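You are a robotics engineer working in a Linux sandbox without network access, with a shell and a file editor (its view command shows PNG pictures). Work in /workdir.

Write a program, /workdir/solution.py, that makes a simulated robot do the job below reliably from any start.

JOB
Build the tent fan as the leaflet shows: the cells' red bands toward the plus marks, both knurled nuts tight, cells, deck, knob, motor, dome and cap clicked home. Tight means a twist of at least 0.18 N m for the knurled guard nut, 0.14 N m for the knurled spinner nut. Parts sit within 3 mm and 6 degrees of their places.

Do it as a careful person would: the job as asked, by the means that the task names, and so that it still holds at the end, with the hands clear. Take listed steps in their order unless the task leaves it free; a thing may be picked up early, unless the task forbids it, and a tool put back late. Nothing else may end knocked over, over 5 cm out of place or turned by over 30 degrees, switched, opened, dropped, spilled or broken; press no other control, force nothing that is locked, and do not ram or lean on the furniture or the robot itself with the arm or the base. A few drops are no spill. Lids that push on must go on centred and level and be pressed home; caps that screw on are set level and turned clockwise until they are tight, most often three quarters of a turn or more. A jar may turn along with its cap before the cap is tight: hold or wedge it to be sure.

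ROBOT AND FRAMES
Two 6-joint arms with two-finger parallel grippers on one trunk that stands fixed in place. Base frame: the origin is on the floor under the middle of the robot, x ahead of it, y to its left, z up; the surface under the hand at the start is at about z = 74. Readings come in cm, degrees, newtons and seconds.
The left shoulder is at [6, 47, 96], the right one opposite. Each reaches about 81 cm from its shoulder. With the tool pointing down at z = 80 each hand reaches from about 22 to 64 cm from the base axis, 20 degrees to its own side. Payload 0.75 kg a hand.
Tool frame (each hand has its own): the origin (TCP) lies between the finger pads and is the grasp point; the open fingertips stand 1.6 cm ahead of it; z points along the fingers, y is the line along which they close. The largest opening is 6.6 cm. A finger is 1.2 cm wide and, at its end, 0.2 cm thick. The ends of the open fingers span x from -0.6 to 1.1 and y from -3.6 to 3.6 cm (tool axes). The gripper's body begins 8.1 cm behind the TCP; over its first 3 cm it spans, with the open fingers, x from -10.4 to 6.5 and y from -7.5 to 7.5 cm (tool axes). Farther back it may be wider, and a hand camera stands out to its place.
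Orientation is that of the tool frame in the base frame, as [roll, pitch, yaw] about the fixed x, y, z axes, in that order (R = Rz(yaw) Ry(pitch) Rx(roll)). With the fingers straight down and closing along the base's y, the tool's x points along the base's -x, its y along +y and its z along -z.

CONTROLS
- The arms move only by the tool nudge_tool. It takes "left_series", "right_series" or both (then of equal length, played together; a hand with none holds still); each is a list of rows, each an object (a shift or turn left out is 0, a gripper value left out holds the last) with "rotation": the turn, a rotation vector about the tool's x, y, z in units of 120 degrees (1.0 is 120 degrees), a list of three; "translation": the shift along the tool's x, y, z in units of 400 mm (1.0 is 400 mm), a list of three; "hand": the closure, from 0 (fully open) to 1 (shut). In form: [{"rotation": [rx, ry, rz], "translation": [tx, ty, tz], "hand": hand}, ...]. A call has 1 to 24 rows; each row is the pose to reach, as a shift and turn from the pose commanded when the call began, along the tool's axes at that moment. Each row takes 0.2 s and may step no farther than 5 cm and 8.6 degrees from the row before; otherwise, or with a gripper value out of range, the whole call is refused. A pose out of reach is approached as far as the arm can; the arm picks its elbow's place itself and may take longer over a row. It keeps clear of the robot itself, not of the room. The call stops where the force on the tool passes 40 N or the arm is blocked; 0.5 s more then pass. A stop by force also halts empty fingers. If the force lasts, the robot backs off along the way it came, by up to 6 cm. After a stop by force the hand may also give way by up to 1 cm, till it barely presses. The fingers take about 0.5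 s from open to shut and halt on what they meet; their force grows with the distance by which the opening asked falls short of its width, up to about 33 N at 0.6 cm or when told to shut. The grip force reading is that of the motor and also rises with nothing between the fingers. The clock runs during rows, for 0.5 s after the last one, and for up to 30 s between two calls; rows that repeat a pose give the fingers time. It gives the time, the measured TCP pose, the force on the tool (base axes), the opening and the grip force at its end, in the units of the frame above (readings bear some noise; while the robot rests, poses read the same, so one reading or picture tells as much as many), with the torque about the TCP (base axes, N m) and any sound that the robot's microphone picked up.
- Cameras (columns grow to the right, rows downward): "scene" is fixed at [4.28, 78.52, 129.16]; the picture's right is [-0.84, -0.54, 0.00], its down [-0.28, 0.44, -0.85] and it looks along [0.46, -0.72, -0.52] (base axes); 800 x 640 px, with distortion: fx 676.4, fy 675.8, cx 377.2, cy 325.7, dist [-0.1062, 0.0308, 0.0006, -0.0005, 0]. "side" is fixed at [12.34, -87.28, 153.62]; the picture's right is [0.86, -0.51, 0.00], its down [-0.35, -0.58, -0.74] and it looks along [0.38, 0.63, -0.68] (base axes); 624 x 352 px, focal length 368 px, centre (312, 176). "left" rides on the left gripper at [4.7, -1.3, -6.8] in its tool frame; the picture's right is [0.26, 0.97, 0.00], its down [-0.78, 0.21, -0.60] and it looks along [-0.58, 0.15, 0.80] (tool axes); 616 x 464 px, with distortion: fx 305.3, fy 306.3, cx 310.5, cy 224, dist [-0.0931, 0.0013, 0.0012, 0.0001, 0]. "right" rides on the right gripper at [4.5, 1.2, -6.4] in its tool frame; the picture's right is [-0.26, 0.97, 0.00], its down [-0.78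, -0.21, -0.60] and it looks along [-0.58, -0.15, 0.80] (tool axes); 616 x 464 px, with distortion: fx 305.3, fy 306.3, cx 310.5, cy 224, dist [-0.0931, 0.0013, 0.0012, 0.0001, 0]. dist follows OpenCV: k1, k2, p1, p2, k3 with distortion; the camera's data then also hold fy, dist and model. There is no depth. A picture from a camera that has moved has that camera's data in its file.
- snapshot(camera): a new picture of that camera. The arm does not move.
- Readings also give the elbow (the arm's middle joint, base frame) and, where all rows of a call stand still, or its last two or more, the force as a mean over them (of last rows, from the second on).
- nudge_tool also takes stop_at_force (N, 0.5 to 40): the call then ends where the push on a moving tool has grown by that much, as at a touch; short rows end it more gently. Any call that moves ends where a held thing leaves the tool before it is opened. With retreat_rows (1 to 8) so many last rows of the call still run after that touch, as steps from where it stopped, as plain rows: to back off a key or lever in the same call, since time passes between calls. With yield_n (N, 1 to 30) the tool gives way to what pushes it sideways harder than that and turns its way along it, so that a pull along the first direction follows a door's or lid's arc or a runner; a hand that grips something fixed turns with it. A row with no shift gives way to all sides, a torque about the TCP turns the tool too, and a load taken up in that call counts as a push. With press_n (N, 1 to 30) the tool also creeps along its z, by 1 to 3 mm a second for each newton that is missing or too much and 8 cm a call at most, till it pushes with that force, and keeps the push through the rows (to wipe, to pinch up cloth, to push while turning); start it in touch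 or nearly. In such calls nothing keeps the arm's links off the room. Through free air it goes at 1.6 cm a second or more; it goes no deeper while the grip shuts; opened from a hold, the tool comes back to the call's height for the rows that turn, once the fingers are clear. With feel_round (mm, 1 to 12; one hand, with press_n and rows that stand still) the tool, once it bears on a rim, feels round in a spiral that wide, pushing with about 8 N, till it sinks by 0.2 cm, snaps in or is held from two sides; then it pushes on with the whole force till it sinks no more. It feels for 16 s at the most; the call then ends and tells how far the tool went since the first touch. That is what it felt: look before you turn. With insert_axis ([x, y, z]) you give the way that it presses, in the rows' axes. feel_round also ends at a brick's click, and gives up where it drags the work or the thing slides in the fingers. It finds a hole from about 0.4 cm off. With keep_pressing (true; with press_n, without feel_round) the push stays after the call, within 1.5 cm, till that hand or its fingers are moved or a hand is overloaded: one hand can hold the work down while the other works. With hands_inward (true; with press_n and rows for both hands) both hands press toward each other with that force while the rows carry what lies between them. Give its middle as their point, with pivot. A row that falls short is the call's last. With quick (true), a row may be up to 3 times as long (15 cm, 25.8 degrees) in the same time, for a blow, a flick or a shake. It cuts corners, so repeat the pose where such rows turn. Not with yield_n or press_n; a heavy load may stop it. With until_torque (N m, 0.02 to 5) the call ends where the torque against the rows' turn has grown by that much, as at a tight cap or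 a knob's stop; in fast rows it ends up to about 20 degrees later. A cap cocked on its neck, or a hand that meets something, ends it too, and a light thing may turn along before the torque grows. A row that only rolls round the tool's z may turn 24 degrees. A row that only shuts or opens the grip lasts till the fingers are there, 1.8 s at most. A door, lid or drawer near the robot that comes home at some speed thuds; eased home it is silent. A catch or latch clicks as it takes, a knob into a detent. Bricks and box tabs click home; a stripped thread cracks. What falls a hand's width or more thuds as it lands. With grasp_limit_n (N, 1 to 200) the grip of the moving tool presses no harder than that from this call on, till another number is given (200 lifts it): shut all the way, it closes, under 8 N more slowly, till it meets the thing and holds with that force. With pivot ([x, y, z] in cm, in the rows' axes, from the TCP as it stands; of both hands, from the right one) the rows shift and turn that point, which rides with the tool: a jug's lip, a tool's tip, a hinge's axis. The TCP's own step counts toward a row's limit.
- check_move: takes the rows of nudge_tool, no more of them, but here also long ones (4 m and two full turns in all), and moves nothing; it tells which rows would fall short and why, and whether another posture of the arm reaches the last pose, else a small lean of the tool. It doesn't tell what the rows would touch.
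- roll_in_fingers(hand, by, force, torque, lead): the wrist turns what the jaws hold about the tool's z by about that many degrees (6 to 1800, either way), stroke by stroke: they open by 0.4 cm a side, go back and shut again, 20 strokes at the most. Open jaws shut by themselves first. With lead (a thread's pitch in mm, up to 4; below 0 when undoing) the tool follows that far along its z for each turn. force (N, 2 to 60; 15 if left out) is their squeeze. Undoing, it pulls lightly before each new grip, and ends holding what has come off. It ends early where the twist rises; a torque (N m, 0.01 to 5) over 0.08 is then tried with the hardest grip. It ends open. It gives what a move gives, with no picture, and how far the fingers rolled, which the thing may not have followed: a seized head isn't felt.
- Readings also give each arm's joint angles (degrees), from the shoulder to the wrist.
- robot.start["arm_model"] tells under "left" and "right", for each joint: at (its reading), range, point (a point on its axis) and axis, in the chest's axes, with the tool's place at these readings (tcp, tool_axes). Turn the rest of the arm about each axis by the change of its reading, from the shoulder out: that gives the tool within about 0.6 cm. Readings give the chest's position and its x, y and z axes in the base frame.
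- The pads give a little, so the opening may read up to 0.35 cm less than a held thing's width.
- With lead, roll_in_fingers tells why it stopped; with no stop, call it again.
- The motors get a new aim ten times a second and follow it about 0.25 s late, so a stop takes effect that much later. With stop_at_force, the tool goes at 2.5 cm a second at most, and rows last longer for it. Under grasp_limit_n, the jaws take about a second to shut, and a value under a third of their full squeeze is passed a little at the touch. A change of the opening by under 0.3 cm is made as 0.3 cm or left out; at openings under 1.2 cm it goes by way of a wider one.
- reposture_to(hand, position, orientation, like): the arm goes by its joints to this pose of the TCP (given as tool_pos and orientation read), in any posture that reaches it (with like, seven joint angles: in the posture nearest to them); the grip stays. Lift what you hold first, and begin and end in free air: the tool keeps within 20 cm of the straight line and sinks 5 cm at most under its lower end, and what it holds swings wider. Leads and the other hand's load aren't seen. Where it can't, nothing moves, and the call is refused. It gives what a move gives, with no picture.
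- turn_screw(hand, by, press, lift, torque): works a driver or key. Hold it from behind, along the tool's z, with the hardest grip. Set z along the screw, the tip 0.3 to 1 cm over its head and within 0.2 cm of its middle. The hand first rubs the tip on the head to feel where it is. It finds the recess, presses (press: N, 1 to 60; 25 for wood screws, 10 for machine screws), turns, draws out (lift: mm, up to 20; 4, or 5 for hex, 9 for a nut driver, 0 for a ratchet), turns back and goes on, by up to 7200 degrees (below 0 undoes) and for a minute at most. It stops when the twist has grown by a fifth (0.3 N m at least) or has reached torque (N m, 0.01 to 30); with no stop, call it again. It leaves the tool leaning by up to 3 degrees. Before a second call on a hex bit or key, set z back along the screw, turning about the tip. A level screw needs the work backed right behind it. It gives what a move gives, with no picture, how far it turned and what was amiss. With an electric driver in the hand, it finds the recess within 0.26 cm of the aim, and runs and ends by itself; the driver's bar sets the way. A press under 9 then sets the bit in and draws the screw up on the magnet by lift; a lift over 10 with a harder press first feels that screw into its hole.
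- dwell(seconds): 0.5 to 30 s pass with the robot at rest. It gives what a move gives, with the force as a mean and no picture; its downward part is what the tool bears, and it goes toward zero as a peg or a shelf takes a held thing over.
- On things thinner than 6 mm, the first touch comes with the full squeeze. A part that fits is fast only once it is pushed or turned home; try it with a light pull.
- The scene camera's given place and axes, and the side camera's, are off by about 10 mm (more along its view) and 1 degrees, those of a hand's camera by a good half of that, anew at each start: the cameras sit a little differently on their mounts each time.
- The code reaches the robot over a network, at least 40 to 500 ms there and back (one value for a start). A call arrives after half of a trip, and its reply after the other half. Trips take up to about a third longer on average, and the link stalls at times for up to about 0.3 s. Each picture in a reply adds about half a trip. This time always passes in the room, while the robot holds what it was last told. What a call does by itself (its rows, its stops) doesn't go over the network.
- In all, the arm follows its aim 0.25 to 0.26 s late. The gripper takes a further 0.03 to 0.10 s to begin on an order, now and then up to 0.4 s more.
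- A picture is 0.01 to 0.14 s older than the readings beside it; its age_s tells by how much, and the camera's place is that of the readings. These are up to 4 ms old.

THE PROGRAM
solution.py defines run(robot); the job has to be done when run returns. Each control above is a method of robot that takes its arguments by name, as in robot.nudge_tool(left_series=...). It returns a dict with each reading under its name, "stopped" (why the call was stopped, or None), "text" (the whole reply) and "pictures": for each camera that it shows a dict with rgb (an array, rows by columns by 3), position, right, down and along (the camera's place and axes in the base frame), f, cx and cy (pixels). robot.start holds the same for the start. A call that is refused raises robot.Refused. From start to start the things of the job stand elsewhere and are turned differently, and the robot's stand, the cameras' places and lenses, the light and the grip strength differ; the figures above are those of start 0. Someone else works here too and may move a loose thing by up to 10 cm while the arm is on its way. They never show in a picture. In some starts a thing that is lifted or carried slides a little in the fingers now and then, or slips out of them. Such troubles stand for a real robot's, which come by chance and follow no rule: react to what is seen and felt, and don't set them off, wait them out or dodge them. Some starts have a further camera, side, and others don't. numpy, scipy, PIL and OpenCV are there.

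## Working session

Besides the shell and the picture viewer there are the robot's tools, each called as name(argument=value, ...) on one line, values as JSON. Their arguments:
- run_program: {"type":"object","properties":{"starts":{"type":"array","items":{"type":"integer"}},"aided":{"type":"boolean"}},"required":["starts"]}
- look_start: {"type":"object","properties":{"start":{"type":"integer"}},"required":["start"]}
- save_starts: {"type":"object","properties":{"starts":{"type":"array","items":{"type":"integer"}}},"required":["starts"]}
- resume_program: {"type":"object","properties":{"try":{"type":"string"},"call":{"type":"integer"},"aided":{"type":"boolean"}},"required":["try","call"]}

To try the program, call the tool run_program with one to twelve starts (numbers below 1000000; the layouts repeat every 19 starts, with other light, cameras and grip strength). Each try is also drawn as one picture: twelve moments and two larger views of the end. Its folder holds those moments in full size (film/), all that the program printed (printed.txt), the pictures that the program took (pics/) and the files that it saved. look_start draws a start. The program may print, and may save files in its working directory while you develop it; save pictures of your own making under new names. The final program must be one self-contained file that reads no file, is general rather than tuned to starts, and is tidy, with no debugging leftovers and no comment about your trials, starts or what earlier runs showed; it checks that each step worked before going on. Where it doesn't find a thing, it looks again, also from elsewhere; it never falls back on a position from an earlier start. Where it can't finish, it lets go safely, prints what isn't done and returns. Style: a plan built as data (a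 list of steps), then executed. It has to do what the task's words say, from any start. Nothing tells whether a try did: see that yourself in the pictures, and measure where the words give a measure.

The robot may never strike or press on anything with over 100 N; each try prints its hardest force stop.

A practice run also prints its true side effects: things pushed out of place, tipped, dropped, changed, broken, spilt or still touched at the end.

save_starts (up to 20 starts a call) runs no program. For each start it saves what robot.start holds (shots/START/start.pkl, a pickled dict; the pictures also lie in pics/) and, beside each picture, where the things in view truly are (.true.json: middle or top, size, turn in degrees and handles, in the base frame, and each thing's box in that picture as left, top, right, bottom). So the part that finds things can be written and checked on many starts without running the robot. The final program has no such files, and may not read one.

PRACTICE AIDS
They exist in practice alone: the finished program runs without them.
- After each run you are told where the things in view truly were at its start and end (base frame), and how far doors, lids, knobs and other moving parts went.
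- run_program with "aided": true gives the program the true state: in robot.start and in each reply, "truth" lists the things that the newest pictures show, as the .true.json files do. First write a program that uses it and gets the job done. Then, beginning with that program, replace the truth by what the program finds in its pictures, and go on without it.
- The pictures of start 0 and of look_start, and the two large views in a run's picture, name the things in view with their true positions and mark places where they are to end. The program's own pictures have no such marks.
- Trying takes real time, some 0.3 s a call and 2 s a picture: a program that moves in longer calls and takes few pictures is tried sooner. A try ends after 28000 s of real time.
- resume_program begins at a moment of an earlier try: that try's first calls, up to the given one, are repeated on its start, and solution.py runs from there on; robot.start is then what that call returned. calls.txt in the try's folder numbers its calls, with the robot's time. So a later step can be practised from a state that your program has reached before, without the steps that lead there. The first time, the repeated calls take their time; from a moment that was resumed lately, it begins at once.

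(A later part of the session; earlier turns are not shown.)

View /workdir/tmp/m.png

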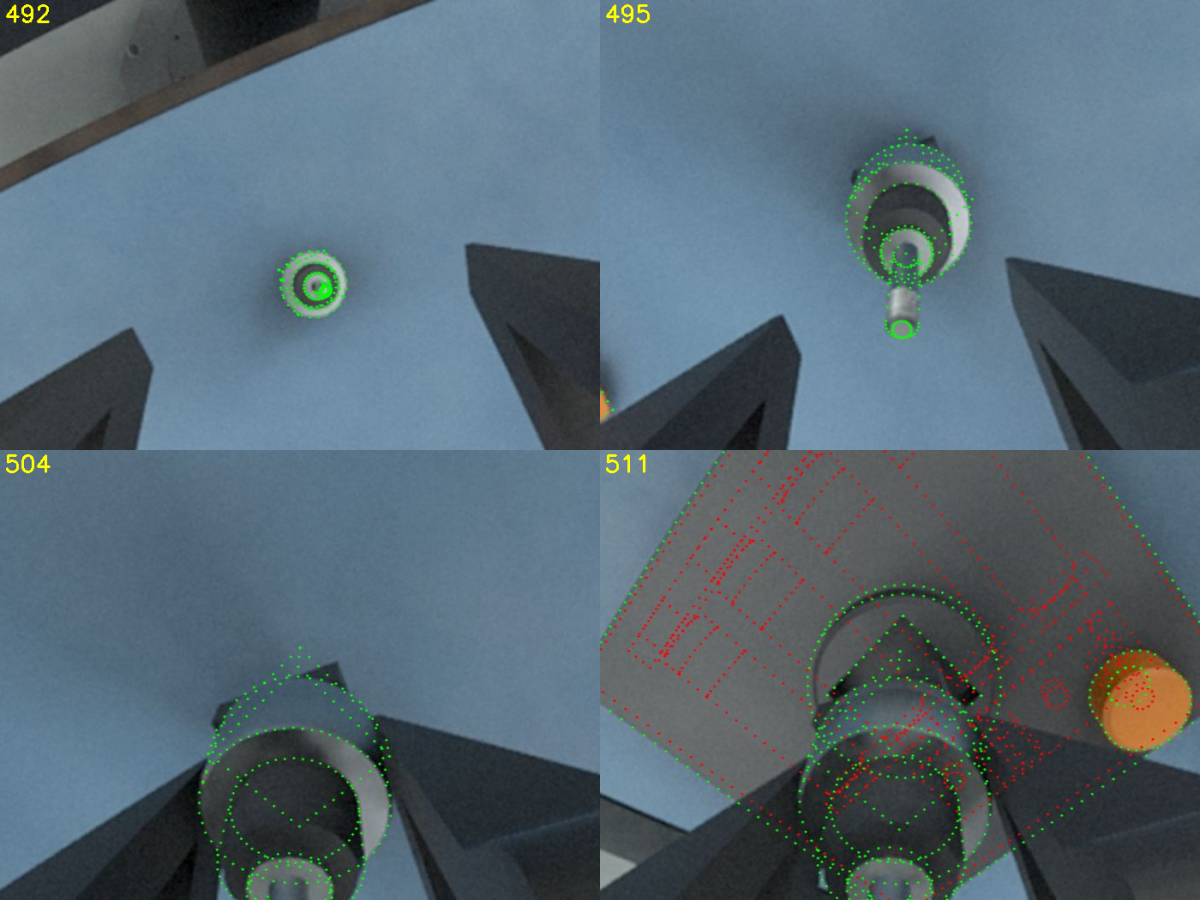

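```bash
cd /workdir && wc -l src/*.py && cat src/a_geom.py src/b_mesh.py src/c_parts.py
```

```text
    92 src/a_geom.py
   137 src/b_mesh.py
   101 src/c_parts.py
   147 src/d_vision.py
    57 src/e_arm.py
   107 src/ex_lib.py
   157 src/f_belief.py
   159 src/g_motion.py
   108 src/h_search.py
   188 src/i_sight.py
    80 src/j_room.py
    67 src/k_grasps.py
   105 src/l_bench.py
   239 src/m_moves.py
   256 src/n_fit.py
    84 src/o_plan.py
  2084 total
import math
from collections import namedtuple
from functools import cached_property
from itertools import product

import cv2
import numpy as np
from scipy.linalg import block_diag
from scipy.spatial import cKDTree
from scipy.spatial.transform import Rotation

# ---------------------------------------------------------------- geometry
# Lengths are in cm. A pose is a 4 x 4 matrix; a step is (shift, rotation vector).

X, Y, Z = np.eye(3)
inv, norm = np.linalg.inv, np.linalg.norm


def unit(v):
    return np.asarray(v, float) / norm(v)


def spin(vector):
    return cv2.Rodrigues(np.asarray(vector, float))[0]


def spin_vector(matrix):
    return Rotation.from_matrix(matrix[:3, :3]).as_rotvec()


def pose(place=(0, 0, 0), axes=None, yaw=0.0):
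    out = np.eye(4)
    out[:3, :3] = spin(Z * math.radians(yaw)) @ (np.eye(3) if axes is None else axes)
    out[:3, 3] = place
    return out


def turn(axis, degrees):
    return pose(axes=spin(unit(axis) * math.radians(degrees)))


def step_pose(step):
    return pose(step[:3], spin(step[3:6]))


def pose_step(frame):
    return np.concatenate([frame[:3, 3], spin_vector(frame)])


def adjoint(frame):
    """Turns a step in the frame's own axes into the same step in its parent's axes."""
    out = np.zeros((6, 6))
    out[:3, :3] = out[3:, 3:] = frame[:3, :3]
    out[:3, 3:] = np.cross(frame[:3, 3], frame[:3, :3].T).T
    return out


def shifted(frame, by):
    return pose(by) @ frame


def carry(frame, points):
    return np.asarray(points, float) @ frame[:3, :3].T + frame[:3, 3]


def yaw_of(vector):
    return math.degrees(math.atan2(vector[1], vector[0]))


def wrap(degrees, period=360.0):
    return (degrees + period / 2) % period - period / 2


def angle(a, b):
    return math.degrees(math.atan2(norm(np.cross(a, b)), np.dot(a, b)))


def aligning(a, b):
    """The smallest rotation that takes direction a to direction b."""
    axis = np.cross(a, b)
    return spin(axis / max(norm(axis), 1e-12) * math.radians(angle(a, b)))


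def gap(a, b):
    """Distance and angle (degrees) between two poses."""
    step = pose_step(inv(a) @ b)
    return norm(step[:3]), math.degrees(norm(step[3:]))


def blend(a, b, share):
    return a @ step_pose(pose_step(inv(a) @ b) * share)


# ---------------------------------------------------------------- meshes

# Each paint's brightness, red against blue and green against both (logarithms, relative to the
# table's), then how far each of the three may stray.
COLOURS = {
    "table": (0.0, 0.0, 0.0, 0.45, 0.1, 0.07), "green": (-0.42, 0.25, 0.125, 0.45, 0.09, 0.075),
    "black": (-0.5, 0.21, -0.02, 0.65, 0.09, 0.06), "finger": (-0.95, 0.2, -0.01, 0.8, 0.1, 0.07),
    "cream": (0.53, 0.31, 0.0, 0.35, 0.085, 0.06), "white": (0.58, 0.22, -0.01, 0.4, 0.08, 0.06),
    "orange": (0.0, 0.9, 0.02, 0.45, 0.3, 0.12), "blue": (-0.2, -0.62, 0.15, 0.45, 0.3, 0.14),
    "red": (-0.25, 0.72, -0.25, 0.45, 0.27, 0.17), "grey": (0.24, 0.19, -0.02, 0.45, 0.08, 0.06),
    "board": (-0.27, 0.12, 0.2, 0.4, 0.11, 0.11), "steel": (0.1, 0.13, -0.01, 0.9, 0.15, 0.06),
    "hole": (-0.8, 0.05, 0.0, 0.8, 0.15, 0.08),
}
PAINT = {name: index for index, name in enumerate(COLOURS)}


class Shape:
    """A mesh of flat quadrangles with the edges by which it is tracked."""

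    def __init__(self):
        self.points, self.faces, self.paints, self.edges = [], [], [], []

    def solid(self, points, faces, paints, tracked=True):
        first, first_face, open_edges = len(self.points), len(self.faces), {}
        self.points += [tuple(p) for p in points]
        for index, face in enumerate(faces):
            face = [first + corner for corner in face]
            self.faces.append(face + face[-1:] * (4 - len(face)))
            self.paints.append(PAINT[paints if isinstance(paints, str) else paints[index]])
            for a, b in zip(face, face[1:] + face[:1]) if tracked else ():
                if (b, a) in open_edges:
                    self.edges.append((a, b, first_face + index, open_edges.pop((b, a))))
                else:
                    open_edges[a, b] = first_face + index
        return self

    def loft(self, loops, paints, tracked=True, closed=False):
        """Joins anticlockwise loops that run up the outside; the ends are capped or joined."""
        size, count = len(loops[0]), len(loops)
        paints = [paints] * (count + 1) if isinstance(paints, str) else paints
        points, faces, colours = list(np.concatenate(loops)), [], []
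        for level in range(count if closed else count - 1):
            low, high = level * size, (level + 1) % count * size
            faces += [(low + k, low + (k + 1) % size, high + (k + 1) % size, high + k) for k in range(size)]
            colours += [paints[level]] * size
        for level, order in () if closed else ((0, -1), (count - 1, 1)):
            points.append(np.mean(loops[level], axis=0))
            faces += [(len(points) - 1, level * size + k, level * size + (k + 1) % size)[::order]
                      for k in range(size)]
            colours += [paints[min(level, count - 2)]] * size
        return self.solid(points, faces, colours, tracked)

    def lathe(self, profile, paints, at=(0, 0), sides=32, **how):
        angles = np.arange(sides) * 2 * math.pi / sides
        ring = np.stack([np.cos(angles), np.sin(angles), 0 * angles], 1) * (1 + (math.pi / sides) ** 2 / 3)
        return self.loft([ring * r + (*at, z) for r, z in profile], paints, **how)

    def square(self, profile, paints, corner=0.0, **how):
        """Like lathe, for a square section with cut corners."""
        def loop(r, z):
            c = max(corner - (profile[0][0] - r) * 0.6, 0.01) if corner else 0
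            quarter = [(r, r - c, z), (r - c, r, z)] if corner else [(r, r, z)]
            return np.concatenate([carry(turn(Z, 90 * k), quarter) for k in range(4)])
        return self.loft([loop(r, z) for r, z in profile], paints, **how)

    def spokes(self, path, thickness, paint):
        """Twenty wires along a path of (radius, height)."""
        path = np.array([(r, 0, z) for r, z in path])
        loops = [[point + thickness * (math.cos(a) * Y + math.sin(a) * np.cross(unit(ahead), Y))
                  for a in np.radians(range(0, 360, 60))] for point, ahead in zip(path, np.gradient(path, axis=0))]
        for yaw in range(0, 360, 18):
            self.loft([carry(turn(Z, yaw), loop) for loop in loops], paint)
        return self

    def box(self, xs, ys, zs, paint, tracked=True):
        points = [(x, y, z) for z in zs for y in ys for x in xs]
        faces = [(0, 2, 3, 1), (4, 5, 7, 6), (0, 1, 5, 4), (2, 6, 7, 3), (0, 4, 6, 2), (1, 3, 7, 5)]
        return self.solid(points, faces, paint, tracked)

    def done(self):
        self.points, self.faces = np.array(self.points, float), np.array(self.faces)
        self.paints, self.edges = np.array(self.paints), np.array(self.edges, int).reshape(-1, 4)
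        corners = self.points[self.faces]
        normals = np.cross(corners[:, 2] - corners[:, 0], corners[:, 3] - corners[:, 1])
        self.normals = normals / np.maximum(norm(normals, axis=1, keepdims=True), 1e-12)
        one, other = self.edges[:, 2], self.edges[:, 3]
        convex = ((corners[other].mean(1) - corners[one].mean(1)) * self.normals[one]).sum(1) < 0
        self.sharp = (convex & ((self.normals[one] * self.normals[other]).sum(1) < 0.6)
                      | (self.paints[one] != self.paints[other]))
        self.middle = (self.points.min(0) + self.points.max(0)) / 2
        self.radius = norm(self.points - self.middle, axis=1).max()
        return self

    @cached_property
    def cloud(self):
        """Points all over the surface, about half a centimetre apart."""
        points = []
        for a, b, c, d in self.points[self.faces]:
            u, v = (np.linspace(0, 1, 2 + int(max(norm(one), norm(other)) / 0.4))
                    for one, other in ((b - a, c - d), (d - a, c - b)))
            near, far = a + u[:, None] * (b - a), d + u[:, None] * (c - d)
            points.append((near + v[:, None, None] * (far - near)).reshape(-1, 3))
        points = np.concatenate(points)
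        points = points[np.argsort(-norm(points - self.middle, axis=1))]
        return points[np.unique(np.floor(points / 0.5), axis=0, return_index=True)[1]]

    def facing(self, frame):
        """Which faces show to an eye at the origin of the frame in which the shape has this pose."""
        eye = inv(frame)[:3, 3]
        return ((eye - self.points[self.faces[:, 0]]) * self.normals).sum(1) > 0


def cast(rays, bodies):
    """Depth, paint, normal and body index met by rays from the origin; bodies are (shape, pose)."""
    count = len(rays)
    depth, paint = np.full(count, 1e3), np.zeros(count, int)
    normal, owner = np.zeros((count, 3)), np.full(count, -1)
    rays, headings = rays.astype(np.float32), rays / norm(rays, axis=1, keepdims=True)
    for index, (shape, frame) in enumerate(bodies):
        near = np.flatnonzero(norm(np.cross(headings, carry(frame, shape.middle)), axis=1) < shape.radius)
        if not len(near):
            continue
        shown = np.flatnonzero(shape.facing(frame))
        corners = carry(frame, shape.points)[shape.faces[shown]]
        sides = np.cross(np.roll(corners, -1, 1), corners).astype(np.float32)
        ray, face = np.nonzero(np.logical_and.reduce([rays[near] @ sides[:, k].T >= 0 for k in range(4)]))
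        ray = near[ray]
        normals = shape.normals[shown[face]] @ frame[:3, :3].T
        far = (corners[face, 0] * normals).sum(1) / np.minimum((rays[ray] * normals).sum(1), -1e-9)
        order = np.argsort(-far)
        order = order[(far[order] > 0) & (far[order] < depth[ray[order]])]
        hit = ray[order]
        depth[hit], paint[hit] = far[order], shape.paints[shown[face[order]]]
        normal[hit], owner[hit] = normals[order], index
    return depth, paint, normal, owner



# ---------------------------------------------------------------- the parts
# Each part's frame has its origin in the middle of its underside, z up as it sits in the fan.

CELL_BAYS = (-4.2, -1.4, 1.4, 4.2)
PEGS = ((-2.0, -4.3), (2.4, -4.3))


def base_shape():
    rim = [(6.345 + 0.155 * math.cos(a), 2.845 + 0.155 * math.sin(a)) for a in np.radians(range(0, 181, 45))]
    shape = Shape().square([(6.5, 0.45), *rim, (6.19, 0.5)], "green", corner=0.25)
    for ys, mark in (((5.33, 6.08), "red"), ((-2.07, -1.58), "black")):
        shape.box((-5.55, 5.55), ys, (0.5, 1.8), "green")
        for x in CELL_BAYS:
            shape.box((x - 0.645, x + 0.645), ys, (1.8, 1.81), mark)
    for x in (0.0, 4.6):
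        shape.box((x - 0.15, x + 0.15), (-5.4, -3.2), (0.5, 1.15), "green")
    for peg in PEGS:
        shape.lathe([(0.335, 0.5), (0.335, 1.15)], "green", at=peg, sides=12)
    return shape


def cell_shape():
    profile = [(0.75, -3.25), (0.9, -3.1), (0.9, 1.65), (0.9, 2.65), (0.9, 3.1), (0.75, 3.25)]
    return Shape().lathe(profile, ["blue", "blue", "red", "blue", "blue"], sides=24)


def board_shape():
    shape = Shape().box((-4, 4), (-1.3, 1.3), (0, 0.16), "board")
    shape.box((-1.8, -0.25), (-0.67, 0.67), (0.16, 1.03), "black")
    shape.box((2.42, 3.58), (-0.58, 0.58), (0.16, 0.82), "steel")
    return shape.lathe([(0.28, 0.82), (0.28, 3.2)], "steel", at=(3, 0), sides=12)


def deck_shape():
    shape = Shape().square([(6.07, 0), (6.07, 0.5), (6.5, 0.5), (6.5, 0.8)], "black")
    shape.lathe([(2.4, 0.8), (2.4, 1.8)], "black")
    shape.lathe([(0.55, 0.8), (0.55, 0.81)], "hole", at=(4.2, -4.3), sides=16)
    return shape.box((-1.356, 1.356), (-1.356, 1.356), (1.8, 1.81), "finger")


def motor_shape():
    profile = [(1.63, 1), (1.63, 3), (1.1, 3), (1.1, 4.4), (0.8, 4.7), (0.6, 4.7), (0.6, 4.95), (0.3, 4.95),
               (0.3, 8.1), (0.17, 8.3)]
    shape = Shape().square([(1.29, 0), (1.29, 1)], "black")
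    return shape.lathe(profile, ["steel"] * 2 + ["black"] * 3 + ["steel"] * 4, sides=24)


def ring(outer, inner, low, high, paint, shape=None, sides=32, bevel=0.0):
    bore = [(inner + bevel, high), (inner, high - bevel), (inner, low + bevel), (inner + bevel, low)]
    profile = [(outer, low), (outer, high)] + (bore if bevel else bore[1:3])
    return (shape or Shape()).lathe(profile, paint, closed=True, sides=sides)


def bowl_shape():
    shape = ring(3.13, 1.17, 0, 0.26, "cream", ring(7.55, 7.24, 1.17, 3.8, "cream", sides=64))
    return shape.spokes([(3.1, 0.12), (6.43, 0.37), (7.27, 1.17)], 0.15, "cream")


def propeller_shape():
    shape = ring(1.51, 0.33, 0, 2.44, "orange")
    stations = ((1.5, -24, 24), (3.05, -21, 31), (4.83, -15.7, 35.4), (6.02, -8.6, 35.2), (6.71, 3.8, 26.6))
    for yaw in range(0, 360, 72):
        shape.loft([np.array([carry(turn(Z, yaw + side), (r, 0, z))
                              for side, z in ((low, 0.33), (high, 1.33), (high, 1.36), (low, 0.36))])
                    for r, low, high in stations], "orange")
    return shape


def dome_shape():
    profile = [(7.9, 0), (7.9, 0.97), (7.2, 0.97), (7.2, 0.6), (7.6, 0.6), (7.6, 0)]
    shape = Shape().lathe(profile, "green", closed=True, sides=64)
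    shape.lathe([(2.4, 3.0), (2.4, 4.2), (1.58, 4.2), (1.58, 3.5)], "green")
    return shape.spokes([(2.4, 3.12), (6.38, 2.54), (7.42, 0.97)], 0.133, "green")


SHAPES = {name: shape.done() for name, shape in dict(
    base=base_shape(), deck=deck_shape(), bowl=bowl_shape(), dome=dome_shape(), propeller=propeller_shape(),
    cell=cell_shape(), board=board_shape(), motor=motor_shape(),
    sleeve=ring(2.92, 2.39, 0, 2.87, "white", bevel=0.1),
    cap=Shape().lathe([(1.5, 0), (1.5, 0.65), (2.1, 0.65), (2.1, 1.24), (0.8, 1.4)], "cream"),
    nut=ring(2.09, 1.12, 0, 1.17, "black", bevel=0.05),
    spinner=Shape().lathe([(1.295, 0), (1.295, 1.17), (0.8, 1.5), (0.3, 1.6)], "grey"),
    knob=Shape().lathe([(1.1, 0), (1.1, 1.27), (0.95, 1.4)], "orange")).items()}


def finger_shape(width):
    """The two fingers in the tool's frame; only their straight front halves are tracked."""
    front = [[(1.91, 0.62, -3.7), (1.9, 2.49, -3.7), (-2.0, 2.39, -3.7), (-2.01, 0.52, -3.7)],
             [(0.872, 0, 1.536), (0.842, 0.19, 1.566), (-0.137, 0.19, 1.527), (-0.137, 0, 1.527)]]
    back = [[(ahead, inner, z), (ahead, outer, z), (behind, outer, z), (behind, inner - 0.13, z)]
            for ahead, behind, inner, outer, z in (
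                (1.8, -3.2, 1.0, 3.2, -8), (1.85, -2.6, 0.92, 2.9, -5.95), (2.5, -2.5, 0.9, 2.8, -5.55),
                (2.8, -2.35, 0.85, 2.6, -5.0), (2.55, -2.15, 0.78, 2.4, -4.45), (2.0, -1.9, 0.68, 2.2, -3.7))]
    shape = Shape()
    for sign in (1, -1):
        for loops in (front, back):
            shape.loft([((np.array(loop) + Y * width / 2) * (1, sign, 1))[::sign] for loop in loops],
                       "finger", tracked=loops is front)
    return shape.done()
```

```bash
cd /workdir && cat src/d_vision.py src/e_arm.py
```

```text
# ---------------------------------------------------------------- pictures and edge fitting

OPPONENT = np.array([[1 / 3, 1 / 3, 1 / 3], [0.5, 0, -0.5], [-0.25, 0.5, -0.25]], np.float32)
TONES, LEEWAY = np.hsplit(np.array(list(COLOURS.values())), 2)
DARK_LIFT = 12.0


class Picture:
    """A picture with its lens, its colours taken relative to the table's."""

    def __init__(self, data, table_tone=None):
        self.rgb = data["rgb"].astype(np.float32)
        self.size = np.array(self.rgb.shape[1::-1])
        self.focal = np.array([data["f"], data.get("fy", data["f"])], float)
        self.centre = np.array([data["cx"], data["cy"]], float)
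        self.dist = np.array(data.get("dist", np.zeros(5)), float)
        u, _, vt = np.linalg.svd(np.array([data["right"], data["down"], data["along"]], float).T)
        self.told = pose(data["position"], u @ vt)
        tones = self.tones(self.rgb[::4, ::4].reshape(-1, 3), 0.0)
        bluish = tones[(np.abs(tones - (5.0, -0.2, 0.025)) < (0.7, 0.12, 0.05)).all(1)]
        enough = len(bluish) > len(tones) / 12 or table_tone is None
        self.table_tone = np.median(bluish if len(bluish) else tones, axis=0) if enough else table_tone

    def tones(self, rgb, reference=None):
        return np.log(np.maximum(rgb, 0) + DARK_LIFT) @ OPPONENT.T - (self.table_tone if reference is None else reference)

    def project(self, points):
        x, y = (points[..., :2] / np.maximum(points[..., 2:], 0.1)).T
        k1, k2, p1, p2, _ = self.dist
        r2 = np.minimum(x * x + y * y, 3.0)
        gain = 1 + r2 * (k1 + k2 * r2)
        bent = np.stack([x * gain + 2 * p1 * x * y + p2 * (r2 + 2 * x * x),
                         y * gain + 2 * p2 * x * y + p1 * (r2 + 2 * y * y)]).T
        return bent * self.focal + self.centre

    def rays(self, pixels):
        pixels = np.asarray(pixels, float).reshape(-1, 2)
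        rays = np.column_stack([(pixels - self.centre) / self.focal, np.ones(len(pixels))])
        for _ in range(8):
            rays[:, :2] += (pixels - self.project(rays)) / self.focal * 1.1
        return rays

    def inside(self, pixels, margin=0):
        return ((pixels > margin) & (pixels < self.size - 1 - margin)).all(-1)

    def sample(self, pixels):
        return cv2.remap(self.rgb, pixels.astype(np.float32), None, cv2.INTER_CUBIC, borderMode=cv2.BORDER_REPLICATE)


def tone_misfit(tones, paint, shade=0.0):
    """Squared distance of colours from those of a paint."""
    return (((tones - TONES[paint] - np.multiply.outer(shade, X)) / LEEWAY[paint]) ** 2).sum(-1)


class Outline:
    """Points on the edges of one body that show in a picture, each with the edges found near it."""

    def __init__(self, picture, bodies, index, up, reach, spacing=3.0):
        self.picture, (shape, frame) = picture, bodies[index]
        shown, (a, b, one, other) = shape.facing(frame), shape.edges.T
        edges = np.flatnonzero((shown[one] != shown[other]) | (shown[one] & shape.sharp))
        ends = carry(frame, shape.points)
        edges = edges[np.minimum(ends[a[edges], 2], ends[b[edges], 2]) > 1.0]
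        flat = picture.project(ends)
        lengths = np.minimum(norm(flat[a[edges]] - flat[b[edges]], axis=1), 600) + 1e-9
        marks = np.arange(spacing / 2, lengths.sum(), max(spacing, lengths.sum() / 900))
        which = np.searchsorted(np.cumsum(lengths), marks)
        share = ((np.cumsum(lengths)[which] - marks) / lengths[which])[:, None]
        start, end = shape.points[a[edges[which]]], shape.points[b[edges[which]]]
        points = start + share * (end - start)
        seen = carry(frame, points)
        pixels = picture.project(seen)
        along = picture.project(carry(frame, points + 0.01 * (end - start))) - pixels
        across = along[:, ::-1] * (1, -1) / np.maximum(norm(along, axis=1, keepdims=True), 1e-9)
        beside = pixels[:, None] + np.array([-2.4, -0.5, 0.5, 2.4])[:, None] * across[:, None]
        depth, paint, normal, owner = (v.reshape(len(pixels), 4, *v.shape[1:])
                                       for v in cast(picture.rays(beside), bodies))
        shade = np.where(owner < 0, 0.0, 0.3 * (normal @ up - 1))
        tone = TONES[paint] + shade[..., None] * X
        own = (owner[:, 1:3] == index) & (np.abs(depth[:, 1:3] - seen[:, 2:]) < 0.35)
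        change = norm(np.diff(tone, axis=1), axis=2)
        foot = (shown[one] != shown[other])[edges[which]] & (np.abs(depth[:, 1] - depth[:, 2]) < 0.3)
        clean = np.where(paint[:, 1] != paint[:, 2], (paint[:, 0] == paint[:, 1]) & (paint[:, 2] == paint[:, 3]),
                         (change[:, 0] < 0.08) & (change[:, 1] > 0.17) & (change[:, 2] < 0.08) & ~foot)
        keep = (picture.inside(pixels, 5) & own.any(1) & clean & (depth.min(1) > seen[:, 2] - 0.8)
                & (depth[:, 1:3].min(1) > seen[:, 2] - 0.35))
        self.points, self.pixels, self.across = points[keep], pixels[keep], across[keep]
        self.paint, self.shade, self.own = paint[keep, 1:3], shade[keep, 1:3], own[keep]
        self.count, self.clearness = len(self.points), np.where(self.paint[:, 0] == self.paint[:, 1], 0.25, 1.0)
        self.offsets, self.worth, self.brighter = np.zeros((3, self.count, 5))
        if self.count and reach:
            self.search(reach)

    def search(self, reach):
        picture, rows = self.picture, np.arange(self.count)[:, None]
        steps = np.arange(-2 * int(reach + 4), 2 * int(reach + 4) + 1) / 2
        lines = self.pixels[:, None] + steps[:, None] * self.across[:, None]
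        along = (self.across[:, ::-1] * (1, -1))[:, None]
        profile = sum(picture.sample(lines + k * along) for k in (-1.1, 0, 1.1)) / 3
        slope = np.gradient(cv2.GaussianBlur(profile, (7, 1), 1.1), 0.5, axis=1)
        strength = norm(slope, axis=2)
        mid, before, after = strength[:, 5:-5], strength[:, 4:-6], strength[:, 6:-4]
        left = picture.tones((profile[:, :-10] + profile[:, 1:-9]) / 2)
        right = picture.tones((profile[:, 10:] + profile[:, 9:-1]) / 2)
        worst = np.where(self.own, 9.0, 4.5)
        misfit = sum(np.minimum(tone_misfit(tones, self.paint[:, [k]], self.shade[:, [k]]), worst[:, [k]])
                     for k, tones in enumerate((left, right)))
        expected = TONES[self.paint[:, 1]] - TONES[self.paint[:, 0]] + np.diff(self.shade) * X
        weights = np.where((self.paint[:, :1] == self.paint[:, 1:]), 1.0, (0.4, 1.6, 1.6))
        expected, found = (expected * weights)[:, None], (right - left) * weights[:, None]
        agreement = (expected * found).sum(2) / (norm(expected, axis=2) * norm(found, axis=2) + 1e-6)
        agreement[(self.paint == PAINT["steel"]).any(1) & (self.paint != PAINT["black"]).all(1)] = 0.7
        contrast = mid / (profile[:, 5:-5].mean(2) + 40.0)
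        worth = (np.exp(-misfit / 5) * np.clip(agreement + 0.1, 0, 1) * contrast ** 2 / (contrast ** 2 + 0.06 ** 2)
                 * ((mid >= before) & (mid > after)))
        best = np.argsort(-worth, axis=1)[:, :5]
        # Each edge is placed along the colour direction that shading and shadows disturb least.
        sides = [profile[rows, best + k] for k in (0, 10)]
        spread = 36.0 * np.eye(3) + sum(0.03 * side[..., None] * side[..., None, :] for side in sides)
        direction = np.linalg.solve(spread, (sides[1] - sides[0])[..., None])
        near = (slope[rows[..., None], best[..., None] + np.arange(1, 10)] @ direction)[..., 0]
        peak = np.argmax(near[..., 1:-1], axis=2)[..., None]
        before, mid, after = (np.take_along_axis(near, peak + k, 2)[..., 0] for k in range(3))
        finer = np.clip(0.25 * (before - after) / np.minimum(before - 2 * mid + after, -1e-9), -0.25, 0.25)
        self.offsets = steps[best + 2 + peak[..., 0]] + finer
        self.worth, self.brighter = worth[rows, best], np.tanh(3 * (right - left)[rows, best, 0])

    def moved(self, frame):
        """How far each point lies across its edge from where it was sampled."""
        return ((self.picture.project(carry(frame, self.points)) - self.pixels) * self.across).sum(1)

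    def pull(self, frame, blur, bloom=0.0):
        """Misfit, weight and brighter side of each point, the edges weighted by their nearness."""
        off = self.offsets + bloom * self.brighter - self.moved(frame)[:, None]
        weight = self.worth * np.exp(-0.5 * (off / blur) ** 2)
        total = weight.sum(1) + 1e-12
        return (weight * off).sum(1) / total, total / (total + 0.06), (weight * self.brighter).sum(1) / total

    def slopes(self, frame):
        """Derivatives of moved() by a step of the body in its own axes."""
        seen = carry(frame, self.points)
        flat = self.picture.project(seen)
        by_shift = np.stack([((self.picture.project(seen + 1e-3 * axis) - flat) * self.across).sum(1) / 1e-3
                             for axis in frame[:3, :3].T], 1)
        return np.hstack([by_shift, np.cross(self.points, by_shift)])


# ---------------------------------------------------------------- arm kinematics

SIDE = {"left": -1, "right": 1}
UPPER_ARM, FOREARM, HAND, ELBOW_BEND = 30.59, 30.0, 19.97, 11.25
JOINT_RANGE = np.array([[-175, 175], [-104, 70], [17, 178], [-175, 175], [-105, 126], [-175, 175]], float)
DOWN = np.diag([-1.0, 1.0, -1.0])


def shoulder(side):
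    return np.array([6.0, -47.0 * SIDE[side], 96.0])


def about_z(degrees):
    c, s = math.cos(math.radians(degrees)), math.sin(math.radians(degrees))
    return np.array([[c, -s, 0], [s, c, 0], [0, 0, 1]])


def about_y(degrees):
    c, s = math.cos(math.radians(degrees)), math.sin(math.radians(degrees))
    return np.array([[c, 0, s], [0, 1, 0], [-s, 0, c]])


def chain(side, q):
    """The tool's pose, and a point on each joint's axis with that axis."""
    sign, top = SIDE[side], shoulder(side)
    waist = about_z(sign * q[0])
    elbow = top + waist @ about_y(q[1] + ELBOW_BEND)[:, 2] * UPPER_ARM
    forearm = waist @ about_y(q[1] + q[2]) @ about_z(sign * q[3])
    wrist = elbow + forearm[:, 2] * FOREARM
    tool = np.eye(4)
    tool[:3, :3] = forearm @ about_y(q[4]) @ about_z(sign * q[5])
    tool[:3, 3] = wrist + tool[:3, 2] * HAND
    axes = [sign * Z, waist[:, 1], waist[:, 1], sign * forearm[:, 2], forearm[:, 1], sign * tool[:3, 2]]
    return tool, np.array([top, top, elbow, wrist, wrist, wrist]), np.array(axes)


def forward(side, q):
    return chain(side, q)[0]


def inverse(side, tool):
    """Joint angles for a tool pose, elbow up and wrist bent down; out of reach, the arm is stretched."""
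    sign, wrist = SIDE[side], tool[:3, 3] - tool[:3, 2] * HAND - shoulder(side)
    bend = math.acos(np.clip((wrist @ wrist - UPPER_ARM ** 2 - FOREARM ** 2) / (2 * UPPER_ARM * FOREARM), -1, 1))
    lean = angle(wrist, Z) - yaw_of((UPPER_ARM + FOREARM * math.cos(bend), FOREARM * math.sin(bend)))
    q2, q3 = lean - ELBOW_BEND, math.degrees(bend) + ELBOW_BEND
    rest = (about_z(yaw_of(wrist)) @ about_y(q2 + q3)).T @ tool[:3, :3]
    return np.array([sign * yaw_of(wrist), q2, q3, sign * yaw_of(rest[:, 2]), angle(rest[:, 2], Z),
                     sign * yaw_of((-rest[2, 0], rest[2, 1]))])


def jacobian(side, q):
    """Step of the tool, in its own axes, for a degree of each joint."""
    tool, points, axes = chain(side, q)
    return math.radians(1) * np.hstack([np.cross(axes, tool[:3, 3] - points) @ tool[:3, :3], axes @ tool[:3, :3]]).T
```

```bash
cd /workdir && cat src/f_belief.py src/g_motion.py
```

```text
# ---------------------------------------------------------------- what is known, and how well

TABLE = 74.0


def spread_of(shift, degrees):
    """Covariance of a step; each argument is one deviation or three."""
    return np.diag(np.concatenate([np.ones(3) * shift, np.ones(3) * np.radians(degrees)]) ** 2)


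class Body:
    """Something with an uncertain pose in its parent's frame."""

    def __init__(self, local, parent=None, shape=None):
        self.local, self.parent, self.shape, self.slot = local, parent, shape, None

    def world(self):
        return self.local if self.parent is None else self.parent.world() @ self.local

    def own_slopes(self):
        return np.eye(6)

    def correct(self, step):
        self.local = self.local @ step_pose(step)


class Belief:
    """A Kalman filter over the arms' errors, the cameras' mounts and the parts' poses."""

    def __init__(self):
        self.bodies, self.spread = [], np.zeros((0, 0))

    def add(self, body, spread):
        body.slot = slice(len(self.spread), len(self.spread) + len(spread))
        self.bodies.append(body)
        self.spread = np.pad(self.spread, (0, len(spread)))
        self.spread[body.slot, body.slot] = spread
        return body

    def slopes(self, body):
        """The step of a body, in its own axes, for a change of the state."""
        out, below = np.zeros((6, len(self.spread))), np.eye(4)
        while body is not None:
            if body.slot:
                out[:, body.slot] = adjoint(inv(below)) @ body.own_slopes()
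            body, below = body.parent, body.local @ below
        return out

    def relative(self, body, other):
        """A body's pose in another's frame, and its slopes."""
        frame = body.world() if other is None else inv(other.world()) @ body.world()
        return frame, self.slopes(body) - adjoint(inv(frame)) @ self.slopes(other)

    def fuse(self, slopes, noise, stiffness, pull):
        """Takes in a measurement of a step, given as the curvature and slope of its misfit."""
        link = self.spread @ slopes.T
        gain = link @ inv(np.eye(len(pull)) + stiffness @ (slopes @ link + noise))
        self.spread -= gain @ stiffness @ link.T
        self.spread = (self.spread + self.spread.T) / 2
        change = gain @ pull
        for body in self.bodies:
            body.correct(change[body.slot])

    def attach(self, body, parent):
        """From now on the body moves with this parent."""
        local, slopes = self.relative(body, parent)
        mapping = np.eye(len(self.spread))
        mapping[body.slot] = slopes
        self.spread, body.local, body.parent = mapping @ self.spread @ mapping.T, local, parent

    @staticmethod
    def in_own_axes(body, spread):
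        turning = adjoint(pose(axes=body.world()[:3, :3].T))
        return turning @ spread @ turning.T

    def loosen(self, body, spread):
        """The body may have moved by so much, along the world's axes."""
        self.spread[body.slot, body.slot] += self.in_own_axes(body, spread)

    def reset(self, body, local, parent, spread):
        body.local, body.parent = local, parent
        self.spread[body.slot], self.spread[:, body.slot] = 0, 0
        self.loosen(body, spread)


class Arm(Body):
    """The tool where it truly is: the readings with offsets of the joints and the stand, and some slack."""

    SLACK = spread_of(0.05, 0.13)

    def __init__(self, belief, side):
        super().__init__(np.eye(4))
        self.belief, self.side, self.q, self.errors = belief, side, np.zeros(6), np.zeros(18)
        belief.add(self, block_diag(np.diag([0.8, 0.6, 0.5, 2.3, 1.5, 3.0]) ** 2, spread_of(0.3, 0.35), self.SLACK))
        self.camera = belief.add(Body(np.eye(4), self), spread_of((0.5, 0.5, 1.0), 0.6))
        self.fingers = Body(np.eye(4), self)

    def stand(self):
        top = shoulder(self.side)
        return pose(top) @ step_pose(self.errors[6:12]) @ pose(-top)

    def tool_at(self, q):
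        return self.stand() @ forward(self.side, q + self.errors[:6]) @ step_pose(self.errors[12:])

    def joints_for(self, tool):
        """The readings at which the tool truly has this pose."""
        return inverse(self.side, inv(step_pose(self.errors[12:]) @ inv(tool) @ self.stand())) - self.errors[:6]

    def own_slopes(self):
        by_stand = adjoint(inv(self.local) @ pose(shoulder(self.side)))
        return np.hstack([jacobian(self.side, self.q + self.errors[:6]), by_stand, np.eye(6)])

    def correct(self, step):
        self.errors += step
        self.local = self.tool_at(self.q)

    def moved_to(self, told):
        """Takes a new reading; the farther the tool went, the less its old slack tells."""
        distance, degrees = gap(forward(self.side, self.q), told)
        kept, slack = math.exp(-distance / 20 - degrees / 60), slice(self.slot.stop - 6, self.slot.stop)
        self.belief.spread[slack] *= kept
        self.belief.spread[:, slack] *= kept
        self.belief.spread[slack, slack] += (1 - kept ** 2) * self.SLACK
        self.errors[12:] *= kept
        self.q = inverse(self.side, told)
        self.local = self.tool_at(self.q)


Fit = namedtuple("Fit", "frame share count stiffness pull")
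MODEL_NOISE = spread_of(0.012, 0.08)


def fit_edges(picture, others, shape, start, spread, up):
    """Moves a shape from a pose in the camera's frame, known within this spread, onto the picture's edges."""
    frame, prior, blur = start, inv(spread), None
    outline = Outline(picture, [(shape, frame), *others], 0, up, 0, spacing=8.0)
    if outline.count >= 3:
        slopes = outline.slopes(frame)
        blur = np.clip(np.sqrt(((slopes @ spread) * slopes).sum(1).mean()), 1.5, 16)
    while blur:
        outline = Outline(picture, [(shape, frame), *others], 0, up, 2.5 * blur + 1, spacing=3.0 + blur / 3)
        if outline.count < 6:
            break
        for _ in range(3):
            for _ in range(3):
                misfit, weight, _ = outline.pull(frame, blur)
                slopes, weight = outline.slopes(frame), weight / (blur ** 2 * (1 + outline.count / 100))
                stiffness, pull = slopes.T @ (slopes * weight[:, None]), slopes.T @ (weight * misfit)
                gone = pose_step(inv(start) @ frame)
                frame = frame @ step_pose(np.linalg.solve(stiffness + prior, pull - prior @ gone))
            if blur <= 0.8:
                share = np.average(outline.pull(frame, 0.6)[1], weights=outline.clearness)
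                return Fit(frame, share, outline.count, stiffness, pull + stiffness @ gone)
            blur = max(0.7 * blur, 0.8)
    return Fit(start, 0.0, 0, None, None)


# ---------------------------------------------------------------- moving a hand

OPENING = 6.6
TIPS = np.array([0.3, 0.0, 1.55])
# Degrees that each joint gives for a newton metre; the rolling joints bear no load in a push.
GIVE = np.array([0.0, 1 / 4.6, 1 / 3.95, 0.0, 1 / 2.0, 0.0])
DROOP = np.array([0.0, 0.35, 0.0, 0.0, 0.0, 0.0])


class Trouble(Exception):
    """Something did not go as planned."""


def reachable(q, spare=0.0):
    return ((q > JOINT_RANGE[:, 0] + 6 + spare) & (q < JOINT_RANGE[:, 1] - 6 - spare)).all() and q[4] > 15 + spare


def play(side, q):
    """How far friction lets each joint trail its command, either way (degrees)."""
    reach = norm((carry(forward(side, q), -11 * Z) - shoulder(side))[:2])
    return np.array([0.09, 0.06 + 0.016 * reach, 0.42, 0.2, 0.24, 0.13])


def between(side, start, end, pace):
    """Joint angles from start (left out) to end, in steps that a row may take."""
    count = 1
    while True:
        path = [start + (end - start) * share for share in np.linspace(0, 1, count + 1)]
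        tools = [forward(side, q) for q in path]
        longest = max(max(np.divide(gap(a, b), (pace, 1.8 * pace))) for a, b in zip(tools, tools[1:]))
        if longest <= 1:
            return path[1:]
        count = math.ceil(count * longest)


class Hand(Arm):
    """Moves one arm, taking up the play of its joints, and keeps the belief in step with its readings."""

    def __init__(self, robot, belief, side, sounds):
        super().__init__(belief, side)
        self.robot, self.sounds, self.closure, self.load, self.table_tone = robot, sounds, 0.0, None, None
        self.read(robot.start)
        self.lag = DROOP.copy()
        self.aim = self.q - self.lag
        self.mount = inv(forward(side, self.q)) @ Picture(robot.start["pictures"][side]).told
        self.camera.local = self.mount.copy()

    def read(self, reply):
        axes = Rotation.from_euler("xyz", reply[f"{self.side}_orientation"], degrees=True).as_matrix()
        self.moved_to(pose(reply[f"{self.side}_tool_pos"], axes))
        self.width = reply[f"{self.side}_gripper_width"]
        self.force, self.twist = reply[f"{self.side}_ft_force"][2], reply[f"{self.side}_ft_torque"][2]

    def call(self, control, **arguments):
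        try:
            reply = getattr(self.robot, control)(**arguments)
        except self.robot.Refused as refusal:
            raise Trouble(f"{control} was refused: {refusal}") from refusal
        for line in reply["text"].splitlines():
            if line.startswith("heard:"):
                self.sounds += [sound for sound in ("snap", "pop", "crack") if sound in line]
        return reply

    def command(self, aims, **options):
        """Plays these joint commands as rows, and tells why they were stopped, if they were."""
        for first in range(0, len(aims), 20):
            origin, chunk = inv(forward(self.side, self.aim)), aims[first:first + 20]
            steps = [pose_step(origin @ forward(self.side, aim)) for aim in chunk]
            rows = [dict(translation=(step[:3] / 40).tolist(), rotation=(np.degrees(step[3:]) / 120).tolist(),
                         hand=self.closure) for step in steps]
            reply = self.call("nudge_tool", **{f"{self.side}_series": rows}, **options)
            self.read(reply)
            self.aim = chunk[-1]
            if reply["stopped"] or np.abs(self.aim - self.q).max() > 12:
                self.aim, self.lag = self.q, DROOP.copy()
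                return reply["stopped"] or "it fell short"
        return None

    def lag_after(self, step):
        """How far the joints trail their commands once they have made this step."""
        return np.where(np.abs(step) < 0.06, self.lag, DROOP - np.sign(step) * play(self.side, self.q + step))

    def aims_through(self, goals, pace):
        """Commands that make the readings pass through these joint angles."""
        aims, q = [self.aim], self.q
        for goal in goals:
            lag = np.where(np.abs(goal - q) < 0.06, self.lag, DROOP - np.sign(goal - q) * play(self.side, goal))
            if np.abs(lag - self.lag).max() > 0.8:
                aims += between(self.side, aims[-1], q - lag, 4.5)
            aims += between(self.side, aims[-1], goal - lag, pace)
            q, self.lag = goal, lag
        return aims[1:]

    def follow(self, goals, pace=4.0):
        """Goes through these joint angles in free air."""
        stopped = self.command(self.aims_through(goals, pace))
        if stopped:
            raise Trouble(f"the {self.side} arm was stopped: {stopped}")
        self.aim = self.q - self.lag

    def line_to(self, tool):
        count = 1 + int(max(np.divide(gap(self.local, tool), (2.0, 6.0))))
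        goals = [self.joints_for(blend(self.local, tool, (k + 1) / count)) for k in range(count)]
        if not all(reachable(q, -3) for q in goals):
            raise Trouble(f"the {self.side} arm cannot reach")
        return goals

    def go(self, tool, pace=2.0):
        self.follow(self.line_to(tool), pace)

    def creep(self, tool, point=TIPS):
        """A last small move of a point of the tool: the two joints with least friction take up its sideways error."""
        miss, light = carry(tool, point) - carry(self.local, point), [0, 4]
        goal = self.joints_for(shifted(self.local, miss[2] * Z))
        steps = self.local[:3, :3] @ (adjoint(pose(-point)) @ jacobian(self.side, self.q))[:3, light]
        goal[light] += np.linalg.lstsq(steps[:2], miss[:2], rcond=0.1)[0]
        self.follow([goal], 1.0)

    def lower(self, by):
        """Lowers the command, whether or not the tool can follow; the elbow is braced against what it may meet."""
        step = self.joints_for(shifted(self.local, -by * Z)) - self.q
        lag = self.lag_after(step)
        lag[2] = -0.8 * play(self.side, self.q)[2]
        aim, self.lag = self.aim + step + self.lag - lag, lag
        return self.command([aim] * 2)

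    def push(self, tool, force=0.0):
        """Makes for a pose that may be blocked, and bears straight down there with so many newtons."""
        goal = self.joints_for(tool)
        torque = -force * tool[2, :3] @ jacobian(self.side, goal)[:3] / math.radians(1) / 100
        aim = goal - self.lag + GIVE * torque
        return self.command(between(self.side, self.aim, aim, 0.4) + [aim])

    def relax(self):
        """Brings the command to where the joints are, so that nothing makes them drift."""
        self.lag = DROOP.copy()
        self.command([self.q - self.lag] * 2)

    def roll(self, degrees, step, about=(0, 0, 0), **options):
        """Turns about the tool's z through this point, on top of whatever push there is."""
        start, count = forward(self.side, self.aim) @ pose(about), math.ceil(abs(degrees) / step)
        return self.command([inverse(self.side, start @ turn(Z, degrees * (k + 1) / count) @ inv(pose(about)))
                             for k in range(count)], **options)

    def open_to(self, width):
        self.closure = float(np.clip(1 - width / OPENING, 0, 1))
        self.command([self.aim] * 2)

    def shut(self, force):
        self.closure = 1.0
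        self.command([self.aim] * 3, grasp_limit_n=force)

    def snapshot(self):
        picture = Picture(self.call("snapshot", camera=self.side)["pictures"][self.side], self.table_tone)
        self.table_tone, self.fingers.shape = picture.table_tone, finger_shape(self.width)
        self.moved_to(picture.told @ inv(self.mount))
        return picture
```

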